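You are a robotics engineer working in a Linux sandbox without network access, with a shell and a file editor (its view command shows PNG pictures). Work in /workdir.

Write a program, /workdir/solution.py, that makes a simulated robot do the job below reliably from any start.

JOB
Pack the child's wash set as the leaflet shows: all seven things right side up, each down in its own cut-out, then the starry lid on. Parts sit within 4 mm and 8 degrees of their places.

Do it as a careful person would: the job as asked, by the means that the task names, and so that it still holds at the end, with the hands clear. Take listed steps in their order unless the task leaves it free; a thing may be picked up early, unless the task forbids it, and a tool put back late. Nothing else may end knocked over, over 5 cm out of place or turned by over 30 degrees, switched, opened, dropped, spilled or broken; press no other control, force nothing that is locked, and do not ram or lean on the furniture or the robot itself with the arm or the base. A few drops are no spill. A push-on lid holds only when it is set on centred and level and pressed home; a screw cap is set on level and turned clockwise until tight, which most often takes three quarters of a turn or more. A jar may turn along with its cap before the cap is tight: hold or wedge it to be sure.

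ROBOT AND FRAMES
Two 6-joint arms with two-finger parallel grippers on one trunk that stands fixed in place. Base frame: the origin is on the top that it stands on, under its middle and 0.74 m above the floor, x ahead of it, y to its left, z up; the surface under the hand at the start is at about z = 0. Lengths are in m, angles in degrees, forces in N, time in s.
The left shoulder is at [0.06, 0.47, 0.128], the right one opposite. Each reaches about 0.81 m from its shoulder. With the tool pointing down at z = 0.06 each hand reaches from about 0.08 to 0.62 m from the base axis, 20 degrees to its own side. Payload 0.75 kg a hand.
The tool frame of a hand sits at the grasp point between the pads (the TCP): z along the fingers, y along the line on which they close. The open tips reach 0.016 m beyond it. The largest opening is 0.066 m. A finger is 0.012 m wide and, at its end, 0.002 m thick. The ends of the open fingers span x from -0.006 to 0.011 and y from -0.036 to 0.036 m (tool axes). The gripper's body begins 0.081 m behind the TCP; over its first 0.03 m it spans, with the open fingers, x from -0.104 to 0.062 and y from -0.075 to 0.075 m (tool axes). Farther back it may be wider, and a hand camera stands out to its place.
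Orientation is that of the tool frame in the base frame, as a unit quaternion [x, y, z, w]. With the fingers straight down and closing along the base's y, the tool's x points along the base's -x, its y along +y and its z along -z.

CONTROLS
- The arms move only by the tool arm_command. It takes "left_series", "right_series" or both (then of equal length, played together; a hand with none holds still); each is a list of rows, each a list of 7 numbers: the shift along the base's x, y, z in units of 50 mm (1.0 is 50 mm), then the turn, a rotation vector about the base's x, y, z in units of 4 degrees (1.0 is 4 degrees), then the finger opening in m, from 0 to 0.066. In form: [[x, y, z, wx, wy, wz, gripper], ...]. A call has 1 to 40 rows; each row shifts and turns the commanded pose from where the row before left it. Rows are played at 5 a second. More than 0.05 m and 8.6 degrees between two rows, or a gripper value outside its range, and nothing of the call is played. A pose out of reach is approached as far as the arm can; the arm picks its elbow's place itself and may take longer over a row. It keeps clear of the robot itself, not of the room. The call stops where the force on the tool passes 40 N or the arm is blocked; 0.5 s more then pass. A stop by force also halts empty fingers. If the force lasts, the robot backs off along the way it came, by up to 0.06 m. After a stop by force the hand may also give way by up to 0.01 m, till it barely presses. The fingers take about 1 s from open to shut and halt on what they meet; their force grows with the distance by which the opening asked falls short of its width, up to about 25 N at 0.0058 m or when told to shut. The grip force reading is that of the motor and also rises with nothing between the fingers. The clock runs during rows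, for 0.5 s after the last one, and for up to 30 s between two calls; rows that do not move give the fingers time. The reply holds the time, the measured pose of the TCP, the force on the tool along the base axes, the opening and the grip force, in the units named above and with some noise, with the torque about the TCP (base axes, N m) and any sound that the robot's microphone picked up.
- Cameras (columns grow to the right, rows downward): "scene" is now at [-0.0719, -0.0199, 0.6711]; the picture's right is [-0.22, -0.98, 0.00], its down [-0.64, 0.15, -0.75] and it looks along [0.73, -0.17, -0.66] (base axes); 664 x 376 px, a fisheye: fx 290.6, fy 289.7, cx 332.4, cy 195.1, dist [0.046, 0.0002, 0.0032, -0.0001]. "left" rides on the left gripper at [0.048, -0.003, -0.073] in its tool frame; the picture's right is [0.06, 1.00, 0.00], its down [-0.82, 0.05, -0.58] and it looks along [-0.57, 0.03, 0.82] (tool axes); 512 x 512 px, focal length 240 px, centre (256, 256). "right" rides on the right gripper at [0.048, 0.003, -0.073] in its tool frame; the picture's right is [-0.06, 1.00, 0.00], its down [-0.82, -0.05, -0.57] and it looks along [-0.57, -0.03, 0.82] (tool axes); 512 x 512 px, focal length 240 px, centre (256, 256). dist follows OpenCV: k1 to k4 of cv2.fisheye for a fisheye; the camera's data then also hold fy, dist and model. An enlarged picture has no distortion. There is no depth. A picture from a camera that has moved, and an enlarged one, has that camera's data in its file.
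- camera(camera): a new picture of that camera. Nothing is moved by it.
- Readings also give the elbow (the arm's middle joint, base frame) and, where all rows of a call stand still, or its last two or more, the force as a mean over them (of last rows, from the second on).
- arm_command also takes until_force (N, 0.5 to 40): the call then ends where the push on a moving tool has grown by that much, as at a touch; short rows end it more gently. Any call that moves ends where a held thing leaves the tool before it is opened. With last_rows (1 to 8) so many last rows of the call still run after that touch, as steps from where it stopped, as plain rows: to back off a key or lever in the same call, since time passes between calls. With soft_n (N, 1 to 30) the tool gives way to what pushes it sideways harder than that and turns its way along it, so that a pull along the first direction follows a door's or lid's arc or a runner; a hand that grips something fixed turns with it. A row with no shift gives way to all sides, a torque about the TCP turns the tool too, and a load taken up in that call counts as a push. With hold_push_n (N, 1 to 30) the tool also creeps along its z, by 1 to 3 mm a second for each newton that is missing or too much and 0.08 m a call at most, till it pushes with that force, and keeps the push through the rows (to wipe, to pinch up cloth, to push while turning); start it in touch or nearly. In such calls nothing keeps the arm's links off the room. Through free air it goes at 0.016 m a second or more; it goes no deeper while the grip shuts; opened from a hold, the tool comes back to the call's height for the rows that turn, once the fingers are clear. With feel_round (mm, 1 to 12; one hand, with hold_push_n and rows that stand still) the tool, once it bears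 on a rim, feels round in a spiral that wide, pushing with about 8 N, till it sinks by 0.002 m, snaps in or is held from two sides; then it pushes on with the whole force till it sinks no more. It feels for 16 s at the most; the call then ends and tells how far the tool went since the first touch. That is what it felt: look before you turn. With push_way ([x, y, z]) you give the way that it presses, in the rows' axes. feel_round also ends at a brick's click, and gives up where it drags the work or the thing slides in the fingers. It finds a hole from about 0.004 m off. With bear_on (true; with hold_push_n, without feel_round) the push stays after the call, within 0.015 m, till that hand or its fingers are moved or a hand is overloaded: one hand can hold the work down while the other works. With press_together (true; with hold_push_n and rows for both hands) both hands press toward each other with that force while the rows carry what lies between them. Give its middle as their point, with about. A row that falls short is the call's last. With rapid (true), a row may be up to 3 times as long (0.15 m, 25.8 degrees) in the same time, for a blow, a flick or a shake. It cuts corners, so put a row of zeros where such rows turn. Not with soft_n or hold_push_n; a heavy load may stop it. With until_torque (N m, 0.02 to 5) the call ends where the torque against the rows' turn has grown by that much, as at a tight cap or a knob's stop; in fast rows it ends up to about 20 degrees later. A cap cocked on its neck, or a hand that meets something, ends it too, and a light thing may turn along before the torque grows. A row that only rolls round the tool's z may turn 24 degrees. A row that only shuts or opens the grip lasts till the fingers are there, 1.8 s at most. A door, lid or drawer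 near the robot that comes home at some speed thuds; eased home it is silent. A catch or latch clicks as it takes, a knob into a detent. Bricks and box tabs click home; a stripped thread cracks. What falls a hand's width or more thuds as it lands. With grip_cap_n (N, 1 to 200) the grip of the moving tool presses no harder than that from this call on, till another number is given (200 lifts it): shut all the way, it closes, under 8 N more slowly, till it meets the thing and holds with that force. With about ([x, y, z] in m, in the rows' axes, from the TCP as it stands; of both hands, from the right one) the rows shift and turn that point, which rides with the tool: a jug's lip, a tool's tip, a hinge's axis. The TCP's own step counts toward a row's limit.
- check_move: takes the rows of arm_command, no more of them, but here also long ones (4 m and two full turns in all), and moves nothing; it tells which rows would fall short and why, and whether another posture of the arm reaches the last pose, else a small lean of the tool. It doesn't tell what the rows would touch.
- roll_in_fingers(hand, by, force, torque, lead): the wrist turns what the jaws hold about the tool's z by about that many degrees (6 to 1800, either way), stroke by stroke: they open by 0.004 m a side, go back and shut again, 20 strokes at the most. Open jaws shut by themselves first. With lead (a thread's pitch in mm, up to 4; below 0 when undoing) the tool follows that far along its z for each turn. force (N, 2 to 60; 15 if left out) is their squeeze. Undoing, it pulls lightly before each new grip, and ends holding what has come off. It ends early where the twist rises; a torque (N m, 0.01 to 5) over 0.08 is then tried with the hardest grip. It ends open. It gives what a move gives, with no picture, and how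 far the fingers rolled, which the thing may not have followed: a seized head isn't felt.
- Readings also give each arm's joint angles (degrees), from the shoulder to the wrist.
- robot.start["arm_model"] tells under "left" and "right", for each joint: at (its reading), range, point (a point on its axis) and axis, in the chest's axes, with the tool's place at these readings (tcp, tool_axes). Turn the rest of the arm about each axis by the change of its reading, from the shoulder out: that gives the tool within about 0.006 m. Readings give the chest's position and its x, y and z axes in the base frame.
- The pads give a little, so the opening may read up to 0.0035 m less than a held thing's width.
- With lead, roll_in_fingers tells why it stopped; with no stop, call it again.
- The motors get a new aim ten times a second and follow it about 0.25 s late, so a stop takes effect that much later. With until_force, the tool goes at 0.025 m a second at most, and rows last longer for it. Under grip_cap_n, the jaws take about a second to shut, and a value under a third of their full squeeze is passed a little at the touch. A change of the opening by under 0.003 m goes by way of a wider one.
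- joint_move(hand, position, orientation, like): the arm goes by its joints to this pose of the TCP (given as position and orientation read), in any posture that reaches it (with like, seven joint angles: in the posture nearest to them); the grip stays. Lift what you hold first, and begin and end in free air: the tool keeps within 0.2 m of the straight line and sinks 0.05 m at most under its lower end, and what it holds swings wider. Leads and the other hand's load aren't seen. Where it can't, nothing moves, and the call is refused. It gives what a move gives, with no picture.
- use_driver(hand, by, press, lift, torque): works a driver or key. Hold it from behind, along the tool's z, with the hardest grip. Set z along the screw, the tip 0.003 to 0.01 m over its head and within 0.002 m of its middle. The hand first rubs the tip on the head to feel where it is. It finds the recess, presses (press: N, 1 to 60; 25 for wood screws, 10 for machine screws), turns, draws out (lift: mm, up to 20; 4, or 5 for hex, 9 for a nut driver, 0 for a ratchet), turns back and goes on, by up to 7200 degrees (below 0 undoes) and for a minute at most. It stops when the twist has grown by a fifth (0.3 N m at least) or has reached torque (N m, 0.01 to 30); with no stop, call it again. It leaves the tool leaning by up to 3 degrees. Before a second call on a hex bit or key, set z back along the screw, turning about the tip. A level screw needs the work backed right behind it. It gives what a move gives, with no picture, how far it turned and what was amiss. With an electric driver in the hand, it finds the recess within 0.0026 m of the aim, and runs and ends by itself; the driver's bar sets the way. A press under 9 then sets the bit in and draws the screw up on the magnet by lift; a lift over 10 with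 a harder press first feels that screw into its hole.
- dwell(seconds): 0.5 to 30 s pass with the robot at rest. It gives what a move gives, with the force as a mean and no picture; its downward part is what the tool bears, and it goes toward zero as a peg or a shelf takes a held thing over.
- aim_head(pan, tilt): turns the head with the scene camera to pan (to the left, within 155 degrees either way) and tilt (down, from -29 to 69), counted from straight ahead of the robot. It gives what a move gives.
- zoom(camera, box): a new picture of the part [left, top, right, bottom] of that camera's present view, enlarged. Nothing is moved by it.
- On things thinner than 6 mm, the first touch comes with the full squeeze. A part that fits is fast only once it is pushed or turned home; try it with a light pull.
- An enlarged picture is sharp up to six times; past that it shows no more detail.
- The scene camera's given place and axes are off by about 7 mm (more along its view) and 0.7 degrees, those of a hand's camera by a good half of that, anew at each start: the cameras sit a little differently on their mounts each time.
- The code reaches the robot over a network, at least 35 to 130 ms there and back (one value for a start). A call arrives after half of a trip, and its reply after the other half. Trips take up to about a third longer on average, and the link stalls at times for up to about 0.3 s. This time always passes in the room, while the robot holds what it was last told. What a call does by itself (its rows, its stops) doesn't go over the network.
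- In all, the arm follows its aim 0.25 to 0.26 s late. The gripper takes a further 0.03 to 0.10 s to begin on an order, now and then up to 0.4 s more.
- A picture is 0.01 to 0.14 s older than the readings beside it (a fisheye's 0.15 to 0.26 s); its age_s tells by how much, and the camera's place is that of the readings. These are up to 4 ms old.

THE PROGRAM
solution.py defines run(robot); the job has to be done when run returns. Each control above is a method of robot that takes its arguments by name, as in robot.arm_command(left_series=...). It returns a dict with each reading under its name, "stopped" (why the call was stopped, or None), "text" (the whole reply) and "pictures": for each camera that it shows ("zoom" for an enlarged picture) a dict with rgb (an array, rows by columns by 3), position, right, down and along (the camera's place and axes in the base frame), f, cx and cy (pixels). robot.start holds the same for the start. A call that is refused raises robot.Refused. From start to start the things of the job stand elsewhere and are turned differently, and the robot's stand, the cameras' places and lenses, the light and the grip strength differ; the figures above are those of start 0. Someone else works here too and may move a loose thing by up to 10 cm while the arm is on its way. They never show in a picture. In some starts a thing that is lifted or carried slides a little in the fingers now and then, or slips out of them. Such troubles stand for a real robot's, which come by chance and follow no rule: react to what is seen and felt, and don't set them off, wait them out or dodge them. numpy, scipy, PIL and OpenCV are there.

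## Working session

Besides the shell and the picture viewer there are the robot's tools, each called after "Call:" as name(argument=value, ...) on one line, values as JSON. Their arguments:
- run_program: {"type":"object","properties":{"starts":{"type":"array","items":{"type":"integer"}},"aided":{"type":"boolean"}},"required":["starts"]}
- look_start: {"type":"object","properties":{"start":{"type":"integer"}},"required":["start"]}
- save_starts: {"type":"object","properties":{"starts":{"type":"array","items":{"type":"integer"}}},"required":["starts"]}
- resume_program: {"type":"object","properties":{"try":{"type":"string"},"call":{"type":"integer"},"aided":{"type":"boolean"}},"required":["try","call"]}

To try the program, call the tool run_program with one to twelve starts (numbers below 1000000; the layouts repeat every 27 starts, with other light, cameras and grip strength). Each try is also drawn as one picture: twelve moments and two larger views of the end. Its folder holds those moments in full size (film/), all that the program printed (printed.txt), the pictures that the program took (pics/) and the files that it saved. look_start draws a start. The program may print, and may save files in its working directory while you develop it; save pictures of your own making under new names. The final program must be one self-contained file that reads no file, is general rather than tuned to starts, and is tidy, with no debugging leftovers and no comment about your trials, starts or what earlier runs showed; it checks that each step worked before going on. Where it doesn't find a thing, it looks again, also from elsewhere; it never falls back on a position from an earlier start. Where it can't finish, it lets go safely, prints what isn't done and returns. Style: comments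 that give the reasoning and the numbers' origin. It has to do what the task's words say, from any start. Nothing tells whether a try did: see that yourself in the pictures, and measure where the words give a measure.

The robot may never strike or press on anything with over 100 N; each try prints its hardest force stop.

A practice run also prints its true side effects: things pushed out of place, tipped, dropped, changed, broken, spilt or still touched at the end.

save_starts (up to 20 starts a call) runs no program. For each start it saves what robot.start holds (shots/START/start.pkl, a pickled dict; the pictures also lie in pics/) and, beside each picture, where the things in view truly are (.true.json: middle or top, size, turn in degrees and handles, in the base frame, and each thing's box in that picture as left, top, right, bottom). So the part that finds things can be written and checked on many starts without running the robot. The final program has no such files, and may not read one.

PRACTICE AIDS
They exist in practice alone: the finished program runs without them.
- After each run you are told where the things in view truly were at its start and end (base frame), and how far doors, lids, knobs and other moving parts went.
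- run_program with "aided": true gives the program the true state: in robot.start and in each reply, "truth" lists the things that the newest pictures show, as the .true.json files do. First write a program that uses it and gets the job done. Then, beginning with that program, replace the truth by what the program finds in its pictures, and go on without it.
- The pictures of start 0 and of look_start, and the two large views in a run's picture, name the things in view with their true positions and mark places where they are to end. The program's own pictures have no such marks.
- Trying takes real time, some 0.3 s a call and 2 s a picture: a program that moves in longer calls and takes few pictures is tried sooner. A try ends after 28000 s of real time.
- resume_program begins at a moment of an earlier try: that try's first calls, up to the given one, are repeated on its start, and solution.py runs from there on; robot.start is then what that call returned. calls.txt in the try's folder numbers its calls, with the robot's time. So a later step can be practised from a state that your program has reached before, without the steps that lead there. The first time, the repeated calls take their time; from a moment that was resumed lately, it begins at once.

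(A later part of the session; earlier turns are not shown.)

```bash
cd /workdir && wc -l src/*.py && cat src/00* src/10_geom.py src/11_debug.py src/20_shapes.py src/25_models.py 2>/dev/null
```

```text
   128 src/10_geom.py
    11 src/11_debug.py
   142 src/20_shapes.py
   153 src/25_models.py
   280 src/30_vision.py
   259 src/35_scene.py
   279 src/40_arm.py
   394 src/50_plan.py
   514 src/60_job.py
     9 src/90_run.py
  2169 total
from collections import Counter
from contextlib import suppress
from functools import cached_property, lru_cache
from itertools import product

import cv2
import numpy as np
from scipy.spatial.transform import Rotation


class Setback(Exception):
    """A step didn't work out; the text says what was seen or felt."""


# --------------------------------------------------------------------------------------
# Poses: 4 x 4 matrices. Lengths are in mm and angles in degrees throughout.
# --------------------------------------------------------------------------------------

UP = np.array([0, 0, 1.0])


def pose(place=(0, 0, 0), rx=0.0, ry=0.0, rz=0.0):
    """Turned about x, then y, then z, and put at a place."""
    angles = np.radians([rx, ry, rz])
    (ca, cb, cc), (sa, sb, sc) = np.cos(angles), np.sin(angles)
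    return np.array([[cc * cb, cc * sb * sa - sc * ca, cc * sb * ca + sc * sa, place[0]],
                     [sc * cb, sc * sb * sa + cc * ca, sc * sb * ca - cc * sa, place[1]],
                     [-sb, cb * sa, cb * ca, place[2]],
                     [0, 0, 0, 1.0]])


def inverse(T):
    back = np.eye(4)
    back[:3, :3] = T[:3, :3].T
    back[:3, 3] = -T[:3, :3].T @ T[:3, 3]
    return back


def apply(T, points):
    return np.asarray(points) @ T[:3, :3].T + T[:3, 3]


def shifted(T, by):
    moved = T.copy()
    moved[:3, 3] += by
    return moved


def rotation(vector):
    T = np.eye(4)
    T[:3, :3] = cv2.Rodrigues(np.radians(vector))[0]
    return T


def from_step(step):
    """The pose for a step of six numbers: shift, then rotation vector."""
    return shifted(rotation(step[3:6]), step[:3])


def to_step(T):
    return np.r_[T[:3, 3], Rotation.from_matrix(T[:3, :3]).as_rotvec(degrees=True)]


def spread_about(T, spread):
    """The covariance of steps that spread along and about the axes of the pose T."""
    axes = T[:3, :3]
    slopes = np.block([[axes, np.radians(np.cross(T[:3, 3], axes.T)).T], [np.zeros((3, 3)), axes]])
    return slopes @ np.diag(np.square(spread)) @ slopes.T


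def yaw_of(T):
    return np.degrees(np.arctan2(T[1, 0], T[0, 0]))


def tilt_of(T):
    return np.degrees(np.arccos(np.clip(T[2, 2], -1, 1)))


def lean_of(tool):
    return 180 - tilt_of(tool)


def wrap(angle):
    return (angle + 180) % 360 - 180


def unit(v):
    return v / (np.linalg.norm(v, axis=-1, keepdims=True) + 1e-12)


def rectangle(length, width, x=0.0, y=0.0):
    return np.array([[-1, -1], [1, -1], [1, 1], [-1, 1]]) * [length / 2, width / 2] + [x, y]


def circle(diameter, x=0.0, y=0.0, sides=32):
    """A polygon whose flats lie on the circle."""
    a = (np.arange(sides) + 0.5) * 2 * np.pi / sides
    return np.c_[np.cos(a), np.sin(a)] * diameter / 2 / np.cos(np.pi / sides) + [x, y]


def mirrored(half):
    """The outline of which the half with y < 0 is given, from -x to +x."""
    half = np.array(half, float)
    return np.vstack([half, half[::-1] * [1, -1]])


def at_height(outline, z):
    return np.c_[outline, np.full(len(outline), float(z))]


def side_normals(outline):
    """Outward normals of the sides of an anticlockwise outline."""
    along = unit(np.roll(outline, -1, 0) - outline)
    return np.c_[along[:, 1], -along[:, 0]]


def grown(outline, by):
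    after = side_normals(outline)
    before = np.roll(after, 1, 0)
    return outline + by * (after + before) / (1 + (after * before).sum(1))[:, None]


def sample_lines(starts, ends, spacing):
    """Points spread over straight lines, their directions, and the line that each is on."""
    counts = np.maximum(1, (np.linalg.norm(ends - starts, axis=1) / spacing).astype(int))
    line = np.repeat(np.arange(len(starts)), counts)
    part = np.concatenate([(np.arange(n) + 1) / (n + 1) for n in counts])[:, None]
    return starts[line] + (ends - starts)[line] * part, unit(ends - starts)[line], line
import itertools, pickle, time  #DBG
np.set_printoptions(precision=2, suppress=True, linewidth=220)  #DBG
COUNTER = itertools.count(); FITS = []; LOG = []; CLOCK = [0.0]; MOVES = []; LOCATES = []  #DBG
def fmt(x): return '%.2f' % x if isinstance(x, (float, np.floating)) else ' '.join(map(fmt, x)) if isinstance(x, tuple) else '[' + ' '.join('%.1f' % v for v in x) + ']' if isinstance(x, np.ndarray) else str(x)  #DBG
def note(*a): LOG.append('%6.1f ' % CLOCK[0] + fmt(a))  #DBG
def dbg_fit(shape, p, guess, spread, reaches, hidden, start, r, draw):  #DBG
    if getattr(p, 'draw', None) is not None: p.draw.append(draw)  #DBG
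    FITS.append(dict(name=shape.name, index=p.index, place=p.place.copy(), gain=p.gain, guess=guess, spread=spread, reaches=reaches, start=start, t=CLOCK[0], cuts=[t.name for t in getattr(shape, 'cut_outs', ())],  #DBG
                     hidden=cv2.imencode('.png', hidden)[1], result=r.place, share=r.share, hits=r.hits, draw=draw))  #DBG
def dbg_save():  #DBG
    open('log.txt', 'w').write('\n'.join(LOG) + '\n'); pickle.dump((FITS, MOVES, LOCATES), open('fits.pkl', 'wb'))  #DBG


# --------------------------------------------------------------------------------------
# Shapes. Each is known to the cameras by the borders of its own colour. A border is given
# as points, the directions along it, and the directions in which the colour ends.
# --------------------------------------------------------------------------------------

class Solid:
    """An upright convex prism with rounded edges."""

    def __init__(self, outline, low, high, rounding=0.0, glossy=False, spacing=2.5):
        self.outline, self.low, self.high = outline, low, high
        self.rounding, self.glossy = rounding, glossy
        self.corners = np.vstack([at_height(outline, low), at_height(outline, high)])
        core, n = grown(outline, -rounding), len(outline)
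        foot, top = at_height(core, low + rounding), at_height(core, high - rounding)
        self.normals = np.vstack([at_height(side_normals(outline), 0), [0, 0, -1], [0, 0, 1]])
        self.offsets = np.r_[(self.normals[:n, :2] * outline).sum(1), -low, high]
        side = np.arange(n)
        faces = np.c_[np.r_[side, side, side], np.r_[[n] * n, [n + 1] * n, np.roll(side, 1)]]
        self.points, self.along, line = sample_lines(
            np.vstack([foot, top, foot]),
            np.vstack([np.roll(foot, -1, 0), np.roll(top, -1, 0), top]), spacing)
        self.faces = faces[line]

    def silhouette(self, eye):
        """The edges between a face that the eye sees and one that it doesn't.

        A glossy side that is only grazed mirrors the table, so its top edge counts as well.
        """
        lit = unit(eye - self.points)[:, None] @ self.normals[self.faces].transpose(0, 2, 1)
        seen, grazed = lit[:, 0] > 0, lit[:, 0] < 0.25
        on = seen[:, 0] != seen[:, 1]
        if self.glossy:
            on |= seen.all(1) & (grazed[:, 0] != grazed[:, 1])
        points, along = self.points[on], self.along[on]
        out = unit(np.cross(along, points - eye))
        averted = self.normals[self.faces[np.arange(len(on)), lit[:, 0].argmin(1)]][on]
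        out *= np.sign((out * averted).sum(1))[:, None]
        return points + self.rounding * out, along, out

    def covers(self, points, eye, margin=0.0):
        """Which of the points lie behind this solid as the eye sees them."""
        start = points @ self.normals.T - self.offsets - margin
        rate = (eye - points) @ self.normals.T
        cut = -start / np.where(abs(rate) < 1e-9, 1e-9, rate)
        enter = np.where(rate < 0, cut, 0).max(1)
        leave = np.where(rate >= 0, cut, 1).min(1)
        return np.maximum(enter, 0) < np.minimum(leave, 1)


def flat_border(outline, z, spacing, closed=True):
    """The border along a level outline that has the colour on its left."""
    corners = at_height(outline, z)
    count = len(corners) - (not closed)
    points, along, _ = sample_lines(corners[:count], np.roll(corners, -1, 0)[:count], spacing)
    return points, along, np.cross(along, [0, 0, 1.0])


def joined(borders):
    return tuple(np.vstack(column) for column in zip(*borders))


def some(border, keep):
    return tuple(column[keep] for column in border)


def block_round(shape, place, margin):
    """Points that enclose a shape at its place with a margin to all sides."""
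    low, high = shape.corners.min(0), shape.corners.max(0)
    outline = rectangle(*shape.size[:2], *(low + high)[:2] / 2)
    corners = apply(place, np.vstack([at_height(outline, 0), at_height(outline, high[2])]))
    return (corners[:, None] + at_height(circle(2 * margin, sides=8), 0)).reshape(-1, 3)


def lowest(shape, place):
    return apply(place, shape.corners)[:, 2].min()


class Print:
    """An area on a face that lacks the colour. The face is given by a pose with z outward.

    edge: the only part of the outline that borders on the colour, if not all of it does.
    """

    def __init__(self, face, outline, edge=None, spacing=2.5):
        self.corners, self.normal = apply(face, at_height(outline, 0)), face[:3, 2]
        points, along, out = flat_border(outline[::-1] if edge is None else edge, 0, spacing, edge is None)
        self.border = apply(face, points), along @ face[:3, :3].T, out @ face[:3, :3].T

    def faces(self, eye):
        return unit(eye - self.corners[0]) @ self.normal > 0.25


class Thing:
    """A thing made of solids, with its origin under its middle and its length along x.

    The first solid is its coloured body; the others are pale.
    turns: how often in a full turn it fits its place.
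    grip: (x, z, width): the fingertips' place on it, and its width there.
    plain: a test, given the eye, for the points of its silhouettes where its colour ends.
    words: points on its top that have a tint of its colour, unlike those opposite them.
    """

    def __init__(self, name, colour, solids, turns, grip, prints=(), plain=None, words=None):
        self.name, self.colour, self.solids, self.turns = name, colour, solids, turns
        self.grip_x, self.grip_z, self.width = grip
        self.prints, self.plain, self.words = prints, plain, words
        self.corners = np.vstack([solid.corners for solid in solids])
        self.size = np.ptp(self.corners, axis=0)
        self.top = solids[0].high
        self.radius = np.linalg.norm(self.corners[:, :2], axis=1).max()
        low, high = solids[0].corners.min(0), solids[0].corners.max(0)
        self.middle = np.array([(low[0] + high[0]) / 2, 0, self.top / 2])     # of its body

    def turned(self, **angles):
        """Its pose in its own frame after a turn about its middle."""
        return pose(self.middle, **angles) @ pose(-self.middle)

    def borders(self, eye):
        body, found = self.solids[0], []
        for solid in self.solids:
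            points, along, out = solid.silhouette(eye)
            keep = self.plain(points, eye) if self.plain else np.ones(len(points), bool)
            others = [other for other in self.solids[1:] if other is not solid]
            if solid is not body:       # a pale part shows where it stands before the body
                behind = eye + (points + 2 * out - eye) * 3
                keep &= body.covers(behind, eye) & ~body.covers(points, eye, 0.5)
                for other in others:
                    keep &= ~other.covers(behind, eye)
                out = -out
            found.append(some((points, along, out), keep))
        found = joined(found + [area.border for area in self.prints if area.faces(eye)])
        for other in self.solids[1:]:
            found = some(found, ~other.covers(found[0], eye, -0.8))
        return found

    def patches(self, eye):
        """Convex patches, back to front, that make its picture: (corners, coloured)."""
        solids = sorted(self.solids, key=lambda s: -np.linalg.norm(s.corners.mean(0) - eye))
        return ([(solid.corners, solid is self.solids[0]) for solid in solids]
                + [(area.corners, False) for area in self.prints if area.faces(eye)])


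class Box:
    """The box: 266 x 201 x 48 with 3 mm walls; its insert lies between 5 and 15 mm up."""

    name, colour, turns, words = 'box', 'teal', 1, None
    FLOOR, INSERT, RIM = 5.0, 15.0, 48.0
    OUTER, INNER = rectangle(266, 201), rectangle(260, 195)

    def __init__(self, cut_outs):
        self.cut_outs = cut_outs        # thing: outline, for those that are still empty
        self.solids = [Solid(self.OUTER, 0, self.RIM, spacing=5)]
        self.corners, self.top, self.radius = self.solids[0].corners, self.INSERT, 167.0
        self.size = np.ptp(self.corners, axis=0)
        self.lips = {thing: (flat_border(outline, self.INSERT, 3), flat_border(outline, self.FLOOR, 3))
                     for thing, outline in cut_outs.items()}
        self.seam = flat_border(self.INNER[::-1], self.INSERT, 5)
        self.rim = flat_border(self.INNER[::-1], self.RIM, 5)
        self.walls = [Solid(rectangle(*((3, 201) if x else (266, 3)), 131.5 * x, 99 * y), 0, self.RIM, spacing=99)
                      for x, y in ((1, 0), (-1, 0), (0, 1), (0, -1))]

    def borders(self, eye):
        def passes(border, z, outline):
            """Whether the line of sight to each point is inside the outline at that height."""
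            points = border[0]
            crossing = points + (eye - points) * (z - points[:, 2:]) / (eye[2] - points[:, 2:])
            outline = outline.astype(np.float32)
            return np.array([cv2.pointPolygonTest(outline, (x, y), True) > 0.7 for x, y, _ in crossing])

        # A cut-out's teal floor ends at the lip on the near side, at the wall's foot on the far.
        within = [self.seam]
        for thing, outline in self.cut_outs.items():
            lip, foot = self.lips[thing]
            within += [some(lip, passes(lip, self.FLOOR, outline)),
                       some(foot, passes(foot, self.INSERT, outline))]
        within = joined(within)
        return joined([some(within, passes(within, self.RIM, self.INNER)),
                       some(self.rim, passes(self.rim, self.INSERT, grown(self.INNER, -2))),
                       self.solids[0].silhouette(eye)])

    def patches(self, eye):
        patches = [(self.corners, True), (at_height(self.INNER, self.INSERT), False)]
        patches += [(at_height(grown(outline, -2), 10), True) for outline in self.cut_outs.values()]
        for corner, following in zip(self.OUTER, np.roll(self.OUTER, -1, 0)):
            wall = np.array([corner, following])
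            patches.append((np.vstack([at_height(wall, self.INSERT), at_height(wall, self.RIM)]), True))
        return patches


class Fingers:
    """The straight edges near the fingertips, in the tool frame, as the hand's camera sees them."""

    name, colour = 'fingers', 'dark'
    TIP = np.array([2.5, 0.0, 16.0])    # midway between the middles of the two tips

    def __init__(self, opening):
        self.opening = opening

    def section(self, back, side):
        """A finger's corners so far behind its tip: a 10 x 1.8 mm end that widens as a wedge."""
        near, far = 5 + 0.2 * back, -5 - 0.367 * back
        inner, outer = 0.103 * back - 0.13, 1.64 + 0.443 * back
        corners = np.array([[near, inner, -back], [near, outer, -back],
                            [far, outer, -back], [far, inner, -back]])
        return (corners + [0, self.opening / 2, 0]) * [1, side, 1] + self.TIP

    def borders(self, eye):
        lines = []
        for side in (-1, 1):
            tip = self.section(0, side)
            lines += [(self.section(20, side)[1], tip[1], [1, 0, 0]), (tip[0], tip[3], [0, -side, 0]),
                      (tip[3], self.section(35, side)[3], [0, -side, 0])]
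        starts, ends, outs = np.array(lines).transpose(1, 0, 2)
        points, along, line = sample_lines(starts, ends, 1.2)
        return points, along, outs[line]


# The set, as measured in close pictures. The tips grip 11 mm up, so that they stay just
# above the insert when a thing is down in its 10 mm deep cut-out.
ROUND = 24      # a round thing is tried at this many turns


def carton(name, colour, length, width, height):
    """Along one edge of its top runs a band three waves long; each long side has a bar code.

    Below the band, the colour shows only where that side is well in view.
    """
    x = np.linspace(-length / 2, length / 2, 37)[1:-1]
    wave = np.c_[x, -width * (0.361 + 0.052 * np.sin(6 * np.pi * (x / length + 0.5)))]
    prints = [Print(pose((0, 0, height)), rectangle(length, 0.14 * width, 0, -0.43 * width), wave)]
    prints += [Print(pose(rz=end) @ pose((0, -width / 2, 0), rx=90),
                     rectangle(0.293 * length, 0.62 * height, 0.306 * length, 0.49 * height), spacing=1.5)
               for end in (0, 180)]

    def plain(points, eye):
        below_band = (points[:, 2] < height - 2) & (unit(eye)[1] < -0.3)
        return (points[:, 1] > -0.28 * width) | below_band | (unit(eye)[2] < 0.25)

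    body = Solid(rectangle(length, width), 0, height, 1.3, glossy=True)
    return Thing(name, colour, [body], 2, (0, 11, width), prints, plain)


def tin(name, colour, diameter, height):
    """A coloured cap, 9 mm deep, on a pale pot."""
    return Thing(name, colour, [Solid(circle(diameter), height - 9, height, 1.3),
                                Solid(circle(diameter - 2, sides=12), 0, height - 9)],
                 ROUND, (0, 11, diameter), plain=lambda p, eye: p[:, 2] > height - 9.5)


def shampoo():
    """Its cap is as pale as the table, but the label's upper line of words is green."""
    label = Print(pose((0, 0, 26)), rectangle(59.3, 26.7, -9.9))
    words = at_height(np.mgrid[-34:15:1.5, 1:9:1].reshape(2, -1).T, 26)
    return Thing('shampoo', 'green', [Solid(rectangle(76.2, 40, -9.9), 0, 26, 6, glossy=True),
                                      Solid(rectangle(20, 24, 38), 2, 24)],
                 1, (-8, 11, 40), [label], lambda p, eye: (p[:, 0] < 20) | (abs(p[:, 1]) > 14), words)


def boat():
    """Hull, cabin and funnel."""
    return Thing('bath boat', 'red',
                 [Solid(mirrored([(-31, -18), (11, -18), (31, -4)]), 0, 24.5, 2.5, glossy=True),
                  Solid(rectangle(25.7, 22, -11.2), 23, 32, 1.5),
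                  Solid(circle(10, -11.2, 0, 12), 32, 39, 1)], 1, (-7, 11, 36))


def starry_lid():
    """A 21 mm deep lid with a round knob. The dots among its stars serve as marks."""
    dots = [(-128.9, 51.5, 5.4), (-123.1, -89.8, 6.1), (-116.2, -30.6, 7.1), (-103.8, -6.2, 6.7),
            (-92.8, -22.7, 6.9), (-72.7, 83.2, 5.9), (-61.1, -17.3, 7.0), (-39.3, 87.5, 7.1),
            (-24.6, 97.1, 5.7), (-22.9, -44.5, 5.7), (-2.8, -76.6, 6.2), (-1.6, 85.4, 5.1),
            (12.0, -85.0, 6.6), (51.9, 7.3, 5.9), (55.2, 74.4, 6.7), (65.4, -20.1, 7.6),
            (82.9, -55.8, 5.0), (121.8, 99.4, 6.6)]
    return Thing('lid', 'teal', [Solid(rectangle(275, 210), 0, 21, 0.5, spacing=5),
                                 Solid(circle(29, sides=12), 21, 47)], 1, (0, 29, 29),
                 [Print(pose((0, 0, 21)), circle(d, x, y, 8), spacing=5) for x, y, d in dots],
                 lambda p, eye: np.hypot(p[:, 0], p[:, 1]) > 30)


# The leaflet's order: each thing, the middle of its cut-out in the box, and that cut-out's
# outline, which leaves 1.5 mm all round.
STEPS = [(carton('toothbrush carton', 'orange', 160, 22, 22), (-33, 67), rectangle(163, 25)),
         (tin('balm tin', 'pink', 34, 22), (94, 63), circle(37, sides=16)),
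         (carton('tooth gel carton', 'blue', 108, 30, 26), (-60, 14), rectangle(111, 33)),
         (shampoo(), (64, 6), mirrored([(-49.5, -21.5), (29.5, -21.5), (29.5, -13.5), (49.5, -13.5)])),
         (carton('soap carton', 'yellow', 62, 44, 24), (-82, -52), rectangle(65, 47)),
         (tin('cream tin', 'purple', 48, 24), (-3, -52), circle(51, sides=16)),
         (boat(), (77, -55), mirrored([(-32.5, -19.5), (11.5, -19.5), (32.5, -4.8)]))]
THINGS = [thing for thing, _, _ in STEPS]
CUT_OUTS = {thing: outline + middle for thing, middle, outline in STEPS}
LID = starry_lid()
HOMES = {thing: pose((*middle, Box.FLOOR)) for thing, middle, _ in STEPS}
HOMES[LID] = pose((0, 0, Box.RIM - 18))     # its 3 mm top rests on the rim
```

```bash
cd /workdir && cat src/30_vision.py src/35_scene.py
```

```text
# --------------------------------------------------------------------------------------
# Seeing
# --------------------------------------------------------------------------------------

# Hue, its half range, and the usual saturation, once the beige table is made neutral.
COLOURS = {'red': (2, 15, 0.7), 'orange': (28, 14, 0.7), 'yellow': (52, 15, 0.75),
           'green': (120, 45, 0.5), 'teal': (191, 20, 0.62), 'blue': (225, 18, 0.68),
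           'purple': (264, 22, 0.58), 'pink': (320, 28, 0.26)}
EDGE_NOISE = 0.8    # px for one point; one alone is good to 0.2, but neighbours err alike


def camera_pose(data):
    T = np.eye(4)
    u, _, vt = np.linalg.svd(np.array([data['right'], data['down'], data['along']]).T)
    T[:3, :3] = u @ vt
    T[:3, 3] = 1000 * np.asarray(data['position'])
    return T


def white_balance(rgb):
    """Gains that take most of the tint out of the table, the largest pale area in view.

    A quarter of it is left in, lest the table turn pink where it lies in bluish shade.
    """
    pixels = rgb[::4, ::4].reshape(-1, 3).astype(float)
    most = pixels.max(1)
    pale = (pixels.min(1) > 0.5 * most) & (most >= np.percentile(most, 50))
    table = np.median(pixels[pale], 0) + 1 if pale.sum() > 200 else np.ones(3)
    return (table[1] / table) ** 0.75


class Picture:
    """A pinhole picture, the place it was taken from, and what is known to hide parts of it."""

    def __init__(self, data, place, gain):
        self.rgb = data['rgb'].astype(np.float32) * np.float32(gain)
        self.place, self.f = place, data['f']
        self.centre = np.array([data['cx'], data['cy']]) - 0.5
        self.size = np.array(self.rgb.shape[1::-1])
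        self.hidden = np.zeros(self.rgb.shape[:2], np.uint8)
        self.hsv = cv2.cvtColor(self.rgb, cv2.COLOR_RGB2HSV)
        self.maps = {}
        self.index = next(COUNTER); self.gain = gain  #DBG

    def project(self, points):
        local = apply(inverse(self.place), points)
        return local[..., :2] / np.maximum(local[..., 2:], 1.0) * self.f + self.centre

    def on_plane(self, pixels, z):
        rays = np.c_[(np.atleast_2d(pixels) - self.centre) / self.f, np.ones(len(pixels))]
        rays = rays @ self.place[:3, :3].T
        eye = self.place[:3, 3]
        return eye + rays * ((z - eye[2]) / np.minimum(rays[:, 2], -0.05))[:, None]

    def reaches(self, place, rough):
        """How far, in px, the rounds of a fit look for a shape that may be so many mm off a place."""
        first = int(np.clip(rough * self.f / np.linalg.norm((self.place - place)[:3, 3]), 6, 24))
        return first, first, first // 2 + 3, 6, 4, 3, 3

    def colour(self, name):
        """How strongly each pixel has the colour: 0 for none, about 1 for the usual."""
        if name not in self.maps:
            hue, saturation, value = cv2.split(self.hsv)
            if name == 'dark':
                dim, bright = np.log(np.percentile(value, [20, 85]) + [5, 6])
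                strength = np.clip((bright - np.log(value + 5)) / (bright - dim), 0, 1) ** 1.5
            else:
                middle, spread, usual = COLOURS[name]
                near = np.clip(2.5 - 2 * abs(wrap(hue - middle)) / spread, 0, 1)
                chroma = saturation * value / (value + 12)      # black has no hue to trust
                strength = near * np.maximum(chroma - 0.04, 0) / usual
            self.maps[name] = strength.astype(np.float32)
        return self.maps[name]

    def cover(self, points, margin=3):
        """A mask of the convex body with these corners."""
        mask = np.zeros_like(self.hidden)
        hull = cv2.convexHull(np.clip(self.project(points), -9000, 9000).astype(np.int32))
        cv2.fillConvexPoly(mask, hull, 1)
        if margin:
            cv2.polylines(mask, [hull], True, 1, 2 * margin)
        return mask

    def mask(self, placed, margin=3):
        """A mask of shapes at their places, given as (shape, place)."""
        mask = np.zeros_like(self.hidden)
        for shape, place in placed:
            for solid in shape.solids:
                mask |= self.cover(apply(place, solid.corners), margin)
        return mask


def pick_pixels(image, pixels, outside=0.0):
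    pixels = pixels.astype(np.float32)
    return cv2.remap(image, pixels[..., 0], pixels[..., 1], cv2.INTER_LINEAR,
                     borderMode=cv2.BORDER_CONSTANT, borderValue=outside)


def find_borders(picture, colour, pixels, normals, reach):
    """Looks along each normal for the end of the colour: (offsets in px, which were found)."""
    width = int(np.clip(reach, 4, 12))                  # of the two windows, in half pixels
    offsets = np.arange(-2 * reach - width - 5, 2 * reach + width + 6) / 2
    lines = pixels[:, None] + offsets[:, None] * normals[:, None]
    aside = normals[:, None, ::-1] * [1, -1]
    strength = sum(pick_pixels(picture.colour(colour), lines + k * aside) for k in (-1, 0, 1)) / 3
    total = np.cumsum(strength, 1)
    at = np.arange(width + 5, len(offsets) - width - 5)
    inside = (total[:, at - 2] - total[:, at - 2 - width]) / width
    outside = (total[:, at + 1 + width] - total[:, at + 1]) / width
    step = (inside - outside) / (inside + 0.25)         # relative, as glare pales the colour
    best = np.argmax(step - 0.2 * abs(offsets[at]) / reach, 1)
    rows = np.arange(len(best))
    found = step[rows, best] > 0.4
    # The colour's strength isn't linear in the pixels, so the fine place comes from the
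    # steepest change between the two sides' own colours.
    near = at[best][:, None] + np.arange(-5, 6)
    rgb = sum(pick_pixels(picture.rgb, lines[rows[:, None], near] + k * aside) for k in (-1, 0, 1))
    change = rgb[:, -2] - rgb[:, 1]
    slope = ((rgb[:, 2:] - rgb[:, :-2]) * change[:, None]).sum(2)
    peak = slope.max(1)
    found &= peak > 0.3 * (change ** 2).sum(1)          # the rim of a glare is soft
    weight = np.maximum(slope - 0.4 * peak[:, None], 0) + 1e-6
    return (weight * offsets[near[:, 1:-1]]).sum(1) / weight.sum(1), found


class Fit:
    """A fitted pose, and how many of the border points in view the picture bears out."""

    def __init__(self, place, hits, misses):
        self.place, self.hits, self.misses = place, hits, misses
        self.share = hits / max(hits + misses, 1)
        self.score = 0.0        # of the match that it came from


def fit(shape, picture, guess, spread, reaches=(10, 6, 4, 3, 3), hidden=None, start=None):
    """Moves a shape till its borders lie on the picture's. spread: how far off the guess may be."""
    hidden = picture.hidden if hidden is None else picture.hidden | hidden
    stiffness = np.zeros((7, 7))
    spread = np.asarray(spread, float)
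    stiffness[:6, :6] = np.linalg.inv(spread) if spread.ndim == 2 else np.diag(spread ** -2)
    stiffness[6, 6] = 0.3 ** -2         # the seventh unknown: px by which the colour spreads
    place, bloom = guess if start is None else start, 0.0
    for reach in reaches:
        view = inverse(picture.place) @ place
        points, along, out = shape.borders(inverse(view)[:3, 3])
        pixels = picture.project(apply(place, points))
        normals = unit(picture.project(apply(place, points + 0.1 * along)) - pixels)[:, ::-1] * [1, -1]
        outward = picture.project(apply(place, points + 0.1 * out)) - pixels
        normals *= np.sign((normals * outward).sum(1))[:, None]
        shown = ((pixels > 6) & (pixels < picture.size - 7)).all(1) & (apply(view, points)[:, 2] > 15)
        shown[shown] = hidden[tuple(pixels[shown].round().astype(int).T[::-1])] == 0
        if shown.sum() < 8:
            return Fit(guess, 0, 0)
        points, pixels, normals = points[shown], pixels[shown], normals[shown]
        offsets, found = find_borders(picture, shape.colour, pixels, normals, reach)
        seen = pixels + offsets[:, None] * normals
        for scale in (reach / 2, reach / 3, reach / 5):
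            view = inverse(picture.place) @ place
            local = apply(view, points)
            flat = local[:, :2] / local[:, 2:]
            miss = ((seen - flat * picture.f - picture.centre) * normals).sum(1) - bloom
            pull = (np.c_[normals, -(normals * flat).sum(1)] * picture.f / local[:, 2:]) @ view[:3, :3]
            slopes = np.c_[pull, np.radians(np.cross(points, pull)), np.ones(len(pull))]
            weight = found / (1 + (miss / scale) ** 2) ** 2 / max(EDGE_NOISE, scale) ** 2
            information = slopes.T @ (slopes * weight[:, None]) + stiffness
            strain = np.r_[to_step(inverse(guess) @ place), bloom]
            step = np.linalg.solve(information, slopes.T @ (weight * miss) - stiffness @ strain)
            place, bloom = place @ from_step(step), bloom + step[6]
    hits = found & (abs(miss - slopes @ step) < np.maximum(1.0, 0.3 * picture.f / local[:, 2]))
    dbg_fit(shape, picture, guess, spread, reaches, hidden, start, Fit(place, int(hits.sum()), int((~hits).sum())), (pixels, seen, found, hits, bloom, miss - slopes @ step, points))  #DBG
    return Fit(place, int(hits.sum()), int((~hits).sum()))


def match(shape, picture, near, reach, yaws, hidden=None):
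    """Slides and turns a shape over a level plane: [(score up to 1, pose)], one for each yaw.

    near gives its height and lie. The picture is first redrawn as seen from straight above,
    so that one template serves for every place.
    """
    cell = max(1.5, shape.radius / 55)
    middle = apply(near, shape.corners.mean(0))
    level, eye = apply(near, [0, 0, shape.top])[2], picture.place[:3, 3]
    half = int((shape.radius + 35) / cell)
    span = np.arange(-half - int(reach / cell), half + int(reach / cell) + 1) * cell
    grid = np.stack(np.broadcast_arrays(middle[0] + span, middle[1] + span[:, None], level), -1)
    known = 1 - (picture.hidden if hidden is None else picture.hidden | hidden)
    above = pick_pixels(known * np.clip(picture.colour(shape.colour) * 5 - 1.6, -1, 1), picture.project(grid))
    known = pick_pixels(known, picture.project(grid))
    results = []
    for yaw in yaws:
        place = pose(middle, rz=yaw) @ shifted(near, -middle)
        coloured, body = np.zeros((2, 2 * half + 1, 2 * half + 1), np.uint8)
        for corners, has_colour in shape.patches(apply(inverse(place), eye)):
            rays = apply(place, corners) - eye
            flat = (eye + rays * (level - eye[2]) / rays[:, 2:] - middle)[:, :2] / cell + half
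            hull = cv2.convexHull((flat * 16).astype(np.int32))
            cv2.fillConvexPoly(coloured, hull, int(has_colour), shift=4)
            cv2.fillConvexPoly(body, hull, 1, shift=4)
        bare = cv2.dilate(body, np.ones((7, 7), np.uint8)) - coloured
        template = np.float32(coloured / max(coloured.sum(), 1) - bare / bare.sum()) / 2
        _, score, _, at = cv2.minMaxLoc(cv2.matchTemplate(above, template, cv2.TM_CCORR))
        shown = (abs(template) * known[at[1]:, at[0]:][:len(body), :len(body)]).sum()
        results.append((score / max(shown, 0.4), shifted(place, [span[at[0] + half], span[at[1] + half], 0])))
    return results


def merit(shape, picture, found):
    """Borders found less borders missed. A tie goes to the upright, and a label's words count."""
    value = found.hits - found.misses + 4 * found.place[2, 2]
    if shape.words is not None and apply(inverse(found.place), picture.place[:3, 3])[2] > shape.top + 10:
        both = [apply(T, shape.words) for T in (found.place, found.place @ shape.turned(rz=180))]
        tints = np.log(pick_pixels(picture.rgb, picture.project(both)).mean(1) + 1) @ [-0.5, 1, -0.5]
        value += np.clip(600 * (tints[0] - tints[1]), -40, 40)
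    return value


def best_fit(shape, picture, fits):
    return max(filter(None, fits), key=lambda found: merit(shape, picture, found), default=None)


def in_base_axes(place, spread):
    """A spread along and about the base's axes, for a shape at that place."""
    return spread_about(shifted(inverse(place), -inverse(place)[:3, 3]), spread)


def right_way(thing, picture, found, spread, hidden=None, tumbled=False):
    """A silhouette hardly tells a thing's ends or faces apart, so its other ways are tried."""
    ends = (0,) if thing.turns == ROUND else (0, 180)
    rolls = (0, 90, 180, 270) if tumbled and thing is not LID else (0,)
    best, most = found, merit(thing, picture, found) + 4
    for turn in [thing.turned(rx=roll, rz=end) for roll in rolls for end in ends][1:]:
        guess = found.place @ turn
        other = fit(thing, picture, guess, in_base_axes(guess, spread), picture.reaches(guess, 6), hidden)
        other.score = found.score
        if other.hits and merit(thing, picture, other) > most:
            best, most = other, merit(thing, picture, other)
    return best


def attitudes(thing):
    """The ways in which a thing that has fallen may be tipped, some 20 degrees apart."""
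    if thing is LID:
        return [thing.turned(rx=a, ry=b) for a in (0, -12, 12) for b in (0, -10, 10)]
    pitches = (0,) if thing.turns == ROUND else (0, -18, 18) if thing.size[0] > 120 else np.linspace(-90, 90, 9)
    rolls = np.arange(0, 181 if thing.turns == ROUND else 360, 22.5)
    return [thing.turned(rx=roll, ry=pitch) for roll in rolls for pitch in pitches]


def locate(shape, picture, near, reach, yaws, spread, hidden=None, heights=(0,), rough=3, tumbled=False):
    """Matches a shape within reach of a place and fits it there. None if it isn't there.

    rough: mm by which the match may be off, which sets how far the fit looks at first.
    tumbled: it may lie in any attitude.
    """
    matches = []
    for turn in attitudes(shape) if tumbled else [np.eye(4)]:
        found = sorted(((score, start, z) for z in heights for score, start in
                        match(shape, picture, shifted(near, [0, 0, z]) @ turn, reach, yaws, hidden)),
                       key=lambda found: -found[0])
        other_way = [other for other in found if other[1][:3, 0] @ found[0][1][:3, 0] < 0]
        matches += found[:1] if tumbled else found[:3] + other_way[:2]      # a shadow can pass for a band
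    LOCATES.append(dict(name=shape.name, index=picture.index, place=picture.place.copy(), gain=picture.gain, t=CLOCK[0], near=near, reach=reach, yaws=list(yaws), spread=spread, heights=heights, rough=rough, tumbled=tumbled, cuts=[t.name for t in getattr(shape, 'cut_outs', ())], hidden=cv2.imencode('.png', picture.hidden if hidden is None else picture.hidden | hidden)[1]))  #DBG
    fits = []
    # Most things come to rest on a face, so such attitudes get a head start.
    for score, start, z in sorted(matches, key=lambda found: -found[0] - 0.2 * abs(found[1][2, :3]).max() ** 8)[:24]:
        if score < 0.3:
            continue
        guess = shifted(start, [0, 0, -z])
        found = fit(shape, picture, guess, in_base_axes(guess, spread), picture.reaches(near, rough), hidden, start)
        found.score = score
        if found.hits >= 10:
            fits.append(found)
        if found.share > 0.8 and not tumbled:
            break
    best = best_fit(shape, picture, fits)
    if best and isinstance(shape, Thing):
        best = right_way(shape, picture, best, spread, hidden, tumbled)
    return best if best and best.share > 0.4 else None


# --------------------------------------------------------------------------------------
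# The table as the head sees it
# --------------------------------------------------------------------------------------

ON_TABLE = [10, 10, 1.5, 0.5, 0.5, 6]   # spread of a guess for a thing that lies flat
ANYHOW = [8, 8, 12, 12, 12, 8]          # and for one that may lie on or against others


class Head:
    """The scene camera. Its place is given only to 7 mm and 0.7 degrees, and is corrected."""

    AIMS = [(5, 55), (25, 50), (-15, 50), (5, 66)]      # the first shows the whole table

    def __init__(self, robot):
        self.robot, self.lens = robot, robot.start['pictures']['scene']
        self.correction, self.gain, self.aim, self.given = np.eye(4), None, None, None

    def turn_to(self, aim):
        if aim != self.aim:
            self.robot.aim_head(pan=aim[0], tilt=aim[1])
            self.aim = aim
            self.given = camera_pose(self.robot.camera(camera='scene')['pictures']['scene'])
            next(COUNTER)  #DBG

    def look(self, points):
        """An enlarged, undistorted picture that takes in these points."""
        local = apply(inverse(self.given @ self.correction), points)
        angle = np.arctan2(np.linalg.norm(local[:, :2], axis=1), local[:, 2])[:, None]
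        bent = angle * (1 + self.lens['dist'][0] * angle ** 2)
        pixels = unit(local[:, :2]) * bent * self.lens['f'] + [self.lens['cx'], self.lens['cy']]
        box = square_about(pixels, 60, self.lens['rgb'].shape[1::-1])
        data = self.robot.zoom(camera='scene', box=box)['pictures']['zoom']
        if self.gain is None:
            self.gain = white_balance(data['rgb'])
        return Picture(data, self.given @ self.correction, self.gain)


def square_about(pixels, least, size):
    """A square box round these pixels that stays within a picture of that size."""
    low, high = np.clip(pixels.min(0), 0, size), np.clip(pixels.max(0), 0, size)
    side = np.clip((high - low).max() * 1.04, least, min(size))
    corner = np.clip((low + high - side) / 2, 0, np.subtract(size, side))
    return [int(v) for v in (*corner, *(corner + side))]


def levelled(place, z=0.0):
    return pose((place[0, 3], place[1, 3], z), rz=yaw_of(place))


def on_board(points):
    """From the leaflet's own (rightward, upward) to its frame: it leans back by 27 degrees."""
    right, up = np.asarray(points, float).T
    return np.c_[up * np.sin(np.radians(27)), -right, up * np.cos(np.radians(27))]


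BOARD = on_board([(-210, 0), (210, 0), (210, 297), (-210, 297)])        # an A3 sheet


def find_leaflet(picture):
    """The middle of the leaflet's foot, found by the three teal lids in its bottom row."""
    lids = [np.array(outline, float) for outline in (
        [(-186, 37), (-127, 26), (-116, 63), (-175, 75)], [(-74, 33), (7, 17), (25, 73), (-58, 91)],
        [(82, 15), (171, 15), (171, 84), (82, 84)])]
    inside, outside = (on_board(np.vstack([flat_border(grown(lid, by), 0, 14)[0][:, :2]
                                           for lid in lids for by in rings]))
                       for rings in ((-3, -11), (3, 9)))
    teal = np.clip(picture.colour('teal') * 3 - 0.8, 0, 1)
    best = np.array([560.0, 0, 0])
    for reach, steps in (((200, 280, 24), (29, 41, 9)), ((14, 14, 6), (9, 9, 9))):
        x, y, yaws = (np.linspace(b - r, b + r, n) for b, r, n in zip(best, reach, steps))
        places = at_height(np.stack(np.meshgrid(x, y), -1).reshape(-1, 2), 0)[:, None]
        scores = np.array([
            sum(sign * pick_pixels(teal, picture.project(places + apply(pose(rz=yaw), marks))).mean(1)
                for sign, marks in ((1, inside), (-1, outside))) for yaw in yaws])
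        turn, at = np.unravel_index(scores.argmax(), scores.shape)
        best = np.r_[places[at, 0, :2], yaws[turn]]
    note('leaflet', best, scores.max())  #DBG
    return pose((*best[:2], 0), rz=best[2]) if scores.max() > 0.55 else None


def find_edge(picture, start, way, length):
    """How far from the base, along way, the pale table ends. start: a line across the way."""
    steps = np.arange(0, length, 3.0)
    points = np.linspace(*start, 25)[:, None] + np.outer(steps, way)
    value = np.log(pick_pixels(picture.hsv[..., 2], picture.project(points), np.nan) + 10)
    drop = np.median(np.nan_to_num(value[:, :-6] - value[:, 6:]), 0)
    first = np.argmax(drop > 0.7 * drop.max())
    return (points[0, first + 5] @ way) if drop.max() > 0.1 else None


def all_yaws(thing):
    """Turns so close that its ends are at most 7 mm from the nearest."""
    return np.arange(0, 360, np.clip(800 / thing.radius, 5, 15))


def locate_tumbled(thing, picture, middle, reach, hidden):
    """Finds a thing in any attitude, with its middle near a point."""
    return locate(thing, picture, pose(middle - thing.middle), reach, all_yaws(thing), ANYHOW, hidden,
                  rough=12 if thing is LID else 4, tumbled=True)


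class Table:
    """Where everything stands, as last seen."""

    HALVES = [at_height(rectangle(720, 640, 370, y), 0) for y in (290, -230)]

    def __init__(self, robot):
        self.head = Head(robot)
        self.places, self.packed = {}, {}      # poses on the table, and poses in the box
        self.astray = set()         # things that may have fallen, and so may lie anyhow
        self.box, self.box_place, self.leaflet = Box(CUT_OUTS), None, None
        self.edges = {}

    def set_packed(self, thing, home):
        """home: its pose in the box, or None if it isn't packed after all."""
        if home is None:
            self.places[thing] = self.box_place @ self.packed.pop(thing)
            self.astray.add(thing)
        else:
            self.packed[thing] = home
            del self.places[thing]
        self.box = Box({other: outline for other, outline in CUT_OUTS.items() if other not in self.packed})

    def contents(self, box_place):
        return [(thing, box_place @ home) for thing, home in self.packed.items()]

    def over_box(self, point, margin=0):
        return (abs(apply(inverse(self.box_place), point)[:2]) < Box.OUTER[2] + margin).all()

    def walls_before(self, picture, point):
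        """A mask of those walls of the box that stand between the camera and a point."""
        mask = np.zeros_like(picture.hidden)
        eye, point = apply(inverse(self.box_place), [picture.place[:3, 3], point])
        for wall in self.box.walls:
            middle = wall.corners.mean(0) * [1, 1, 0]
            if ((eye - middle) @ middle) * ((point - middle) @ middle) < 0:
                mask |= picture.cover(apply(self.box_place, wall.corners), 2)
        return mask

    def record(self, thing, place):
        """A camera tells depth least well, but nothing lies under the table or the box's floor."""
        floor = Box.FLOOR if thing is not LID and self.over_box(apply(place, thing.middle)) else 0
        self.places[thing] = shifted(place, [0, 0, max(floor - lowest(thing, place), 0)])

    def survey(self, arms, wanted=None):
        """Looks for the box and all that is loose, from more aims till the wanted thing is seen."""
        loose = [thing for thing in [LID] + THINGS
                 if thing not in self.packed and all(arm.held is not thing for arm in arms)]
        for aim in Head.AIMS:
            self.head.turn_to(aim)
            pictures = [self.head.look(half) for half in self.HALVES]
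            for picture in pictures:
                for arm in arms:
                    picture.hidden |= arm.mask(picture)
            if LID in loose and LID in self.astray and self.find(LID, pictures, self.head.look):
                loose.remove(LID)       # it comes first, as it may hide the box
            if not self.find_box(pictures) and (LID in loose or LID not in self.astray):
                continue
            loose = [thing for thing in loose if not self.find(thing, pictures, self.head.look)]
            if wanted not in loose:
                return True
            self.astray.add(wanted)
        if self.box_place is None:
            raise Setback("I can't see the box")
        return False

    def find_box(self, pictures):
        if self.box_place is None:
            return self.find_fixtures(pictures)
        if LID in self.places and self.over_box(self.places[LID][:3, 3]):
            return True         # too little of it shows for a search
        found = self.search(self.box, pictures)
        if found:
            self.box_place = levelled(found.place)
        return bool(found)

    def find_fixtures(self, pictures):
        """The first sight of the box, which levels the camera, the leaflet and the table's edges."""
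        left, right = pictures
        self.leaflet = find_leaflet(right)
        found = self.search(self.box, pictures)
        if not found:
            return False
        self.box_place = levelled(found.place)
        move = self.box_place @ inverse(found.place)
        self.head.correction = inverse(self.head.given) @ move @ self.head.given
        for picture in pictures:
            picture.place = move @ picture.place
        self.leaflet = find_leaflet(right)
        if self.leaflet is None:
            self.leaflet = find_leaflet(left)
        self.edges = {'left': find_edge(left, ([400, 440, 0], [700, 440, 0]), [0, 1, 0], 400),
                      'far': find_edge(left, ([660, 380, 0], [660, 520, 0]), [1, 0, 0], 300),
                      'right': find_edge(right, ([450, -440, 0], [720, -440, 0]), [0, -1, 0], 300)}
        note('edges', self.edges, 'correction', to_step(self.head.correction))  #DBG
        return True

    def find(self, thing, pictures, look_closer):
        found = self.search(thing, pictures, look_closer)
        if found:
            self.record(thing, found.place)
            if found.share > 0.9 and tilt_of(found.place) < 3 and not self.over_box(found.place[:3, 3], 20):
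                self.astray.discard(thing)      # on any other face, a sixth of its borders would be amiss
        return bool(found)

    def search(self, shape, pictures, look_closer=None):
        """The best fit of a shape at any of the largest patches of its colour."""
        astray, fits, tried = shape in self.astray, [], []
        for picture in pictures:
            hidden = picture.hidden.copy()
            if self.leaflet is not None:
                hidden |= picture.cover(apply(self.leaflet, BOARD), 0)
            if shape is LID and not astray:
                hidden |= picture.mask([(self.box, self.box_place)], 1)
            elif shape is self.box and LID in self.places:
                hidden |= picture.mask([(LID, self.places[LID])], 1)
            patches = (picture.colour(shape.colour) > 0.4) & (hidden == 0)
            _, _, stats, middles = cv2.connectedComponentsWithStats(patches.astype(np.uint8))
            middles = picture.on_plane(middles[1:], shape.top)
            area = stats[1:, 4] * (np.linalg.norm(middles - picture.place[:3, 3], axis=1) / picture.f) ** 2
            area *= (middles[:, 1] > -560) & (middles[:, 0] > -80) & (middles[:, 0] < 820)
            for patch in np.argsort(-area)[:2]:
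                middle = middles[patch]
                if area[patch] < (0.03 if astray else 0.1) * shape.size[0] * shape.size[1]:
                    break
                if not astray:
                    fits.append(self.identify(shape, picture, middle, hidden))
                elif all(np.linalg.norm(middle - other) > shape.radius for other in tried):
                    tried.append(middle)
                    fits.append(self.identify_astray(shape, look_closer, middle))
                    if fits[-1] and fits[-1].share > 0.8:
                        break
        best = max(filter(None, fits), key=lambda found: found.score * found.share, default=None)
        note('search', shape.name, *((best.score, best.share, best.hits, apply(best.place, getattr(shape, 'middle', [0, 0, 0])), yaw_of(best.place), 'tilt', tilt_of(best.place)) if best else ()))  #DBG
        return best

    def identify(self, shape, picture, middle, hidden):
        """A shape that stands on the table, with a patch of its colour about that middle."""
        near = pose((*middle[:2], 0))
        if shape is self.box and self.box_place is None:
            return locate(shape, picture, near, 190, range(0, 360, 4), [10, 10, 15, 2, 2, 6], hidden)
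        if shape is self.box:       # once it is full, it looks the same either way round
            return locate(shape, picture, near, 190, yaw_of(self.box_place) + np.arange(-60, 61, 4), ON_TABLE, hidden)
        if shape is LID:
            return locate(shape, picture, near, 190, range(0, 180, 4), ON_TABLE, hidden)
        return locate(shape, picture, near, shape.radius, [0] if shape.turns == ROUND else all_yaws(shape),
                      ON_TABLE, hidden | self.walls_before(picture, middle))

    def identify_astray(self, thing, look_closer, middle):
        """From a closer picture: as ever if it plainly stands on the table, else in any attitude."""
        reach = 150 if thing is LID else max(thing.radius / 2, 25)
        picture = look_closer(middle + at_height(circle(2 * thing.radius + 2 * reach, sides=8), 0))
        hidden = picture.hidden if thing is LID else self.walls_before(picture, middle)
        flat = None if self.over_box(middle, -10) else self.identify(thing, picture, middle, hidden)
        if flat and flat.share > 0.8:
            return right_way(thing, picture, flat, ON_TABLE, hidden, tumbled=True)
        return best_fit(thing, picture, [flat, locate_tumbled(thing, picture, middle, reach, hidden)])
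```

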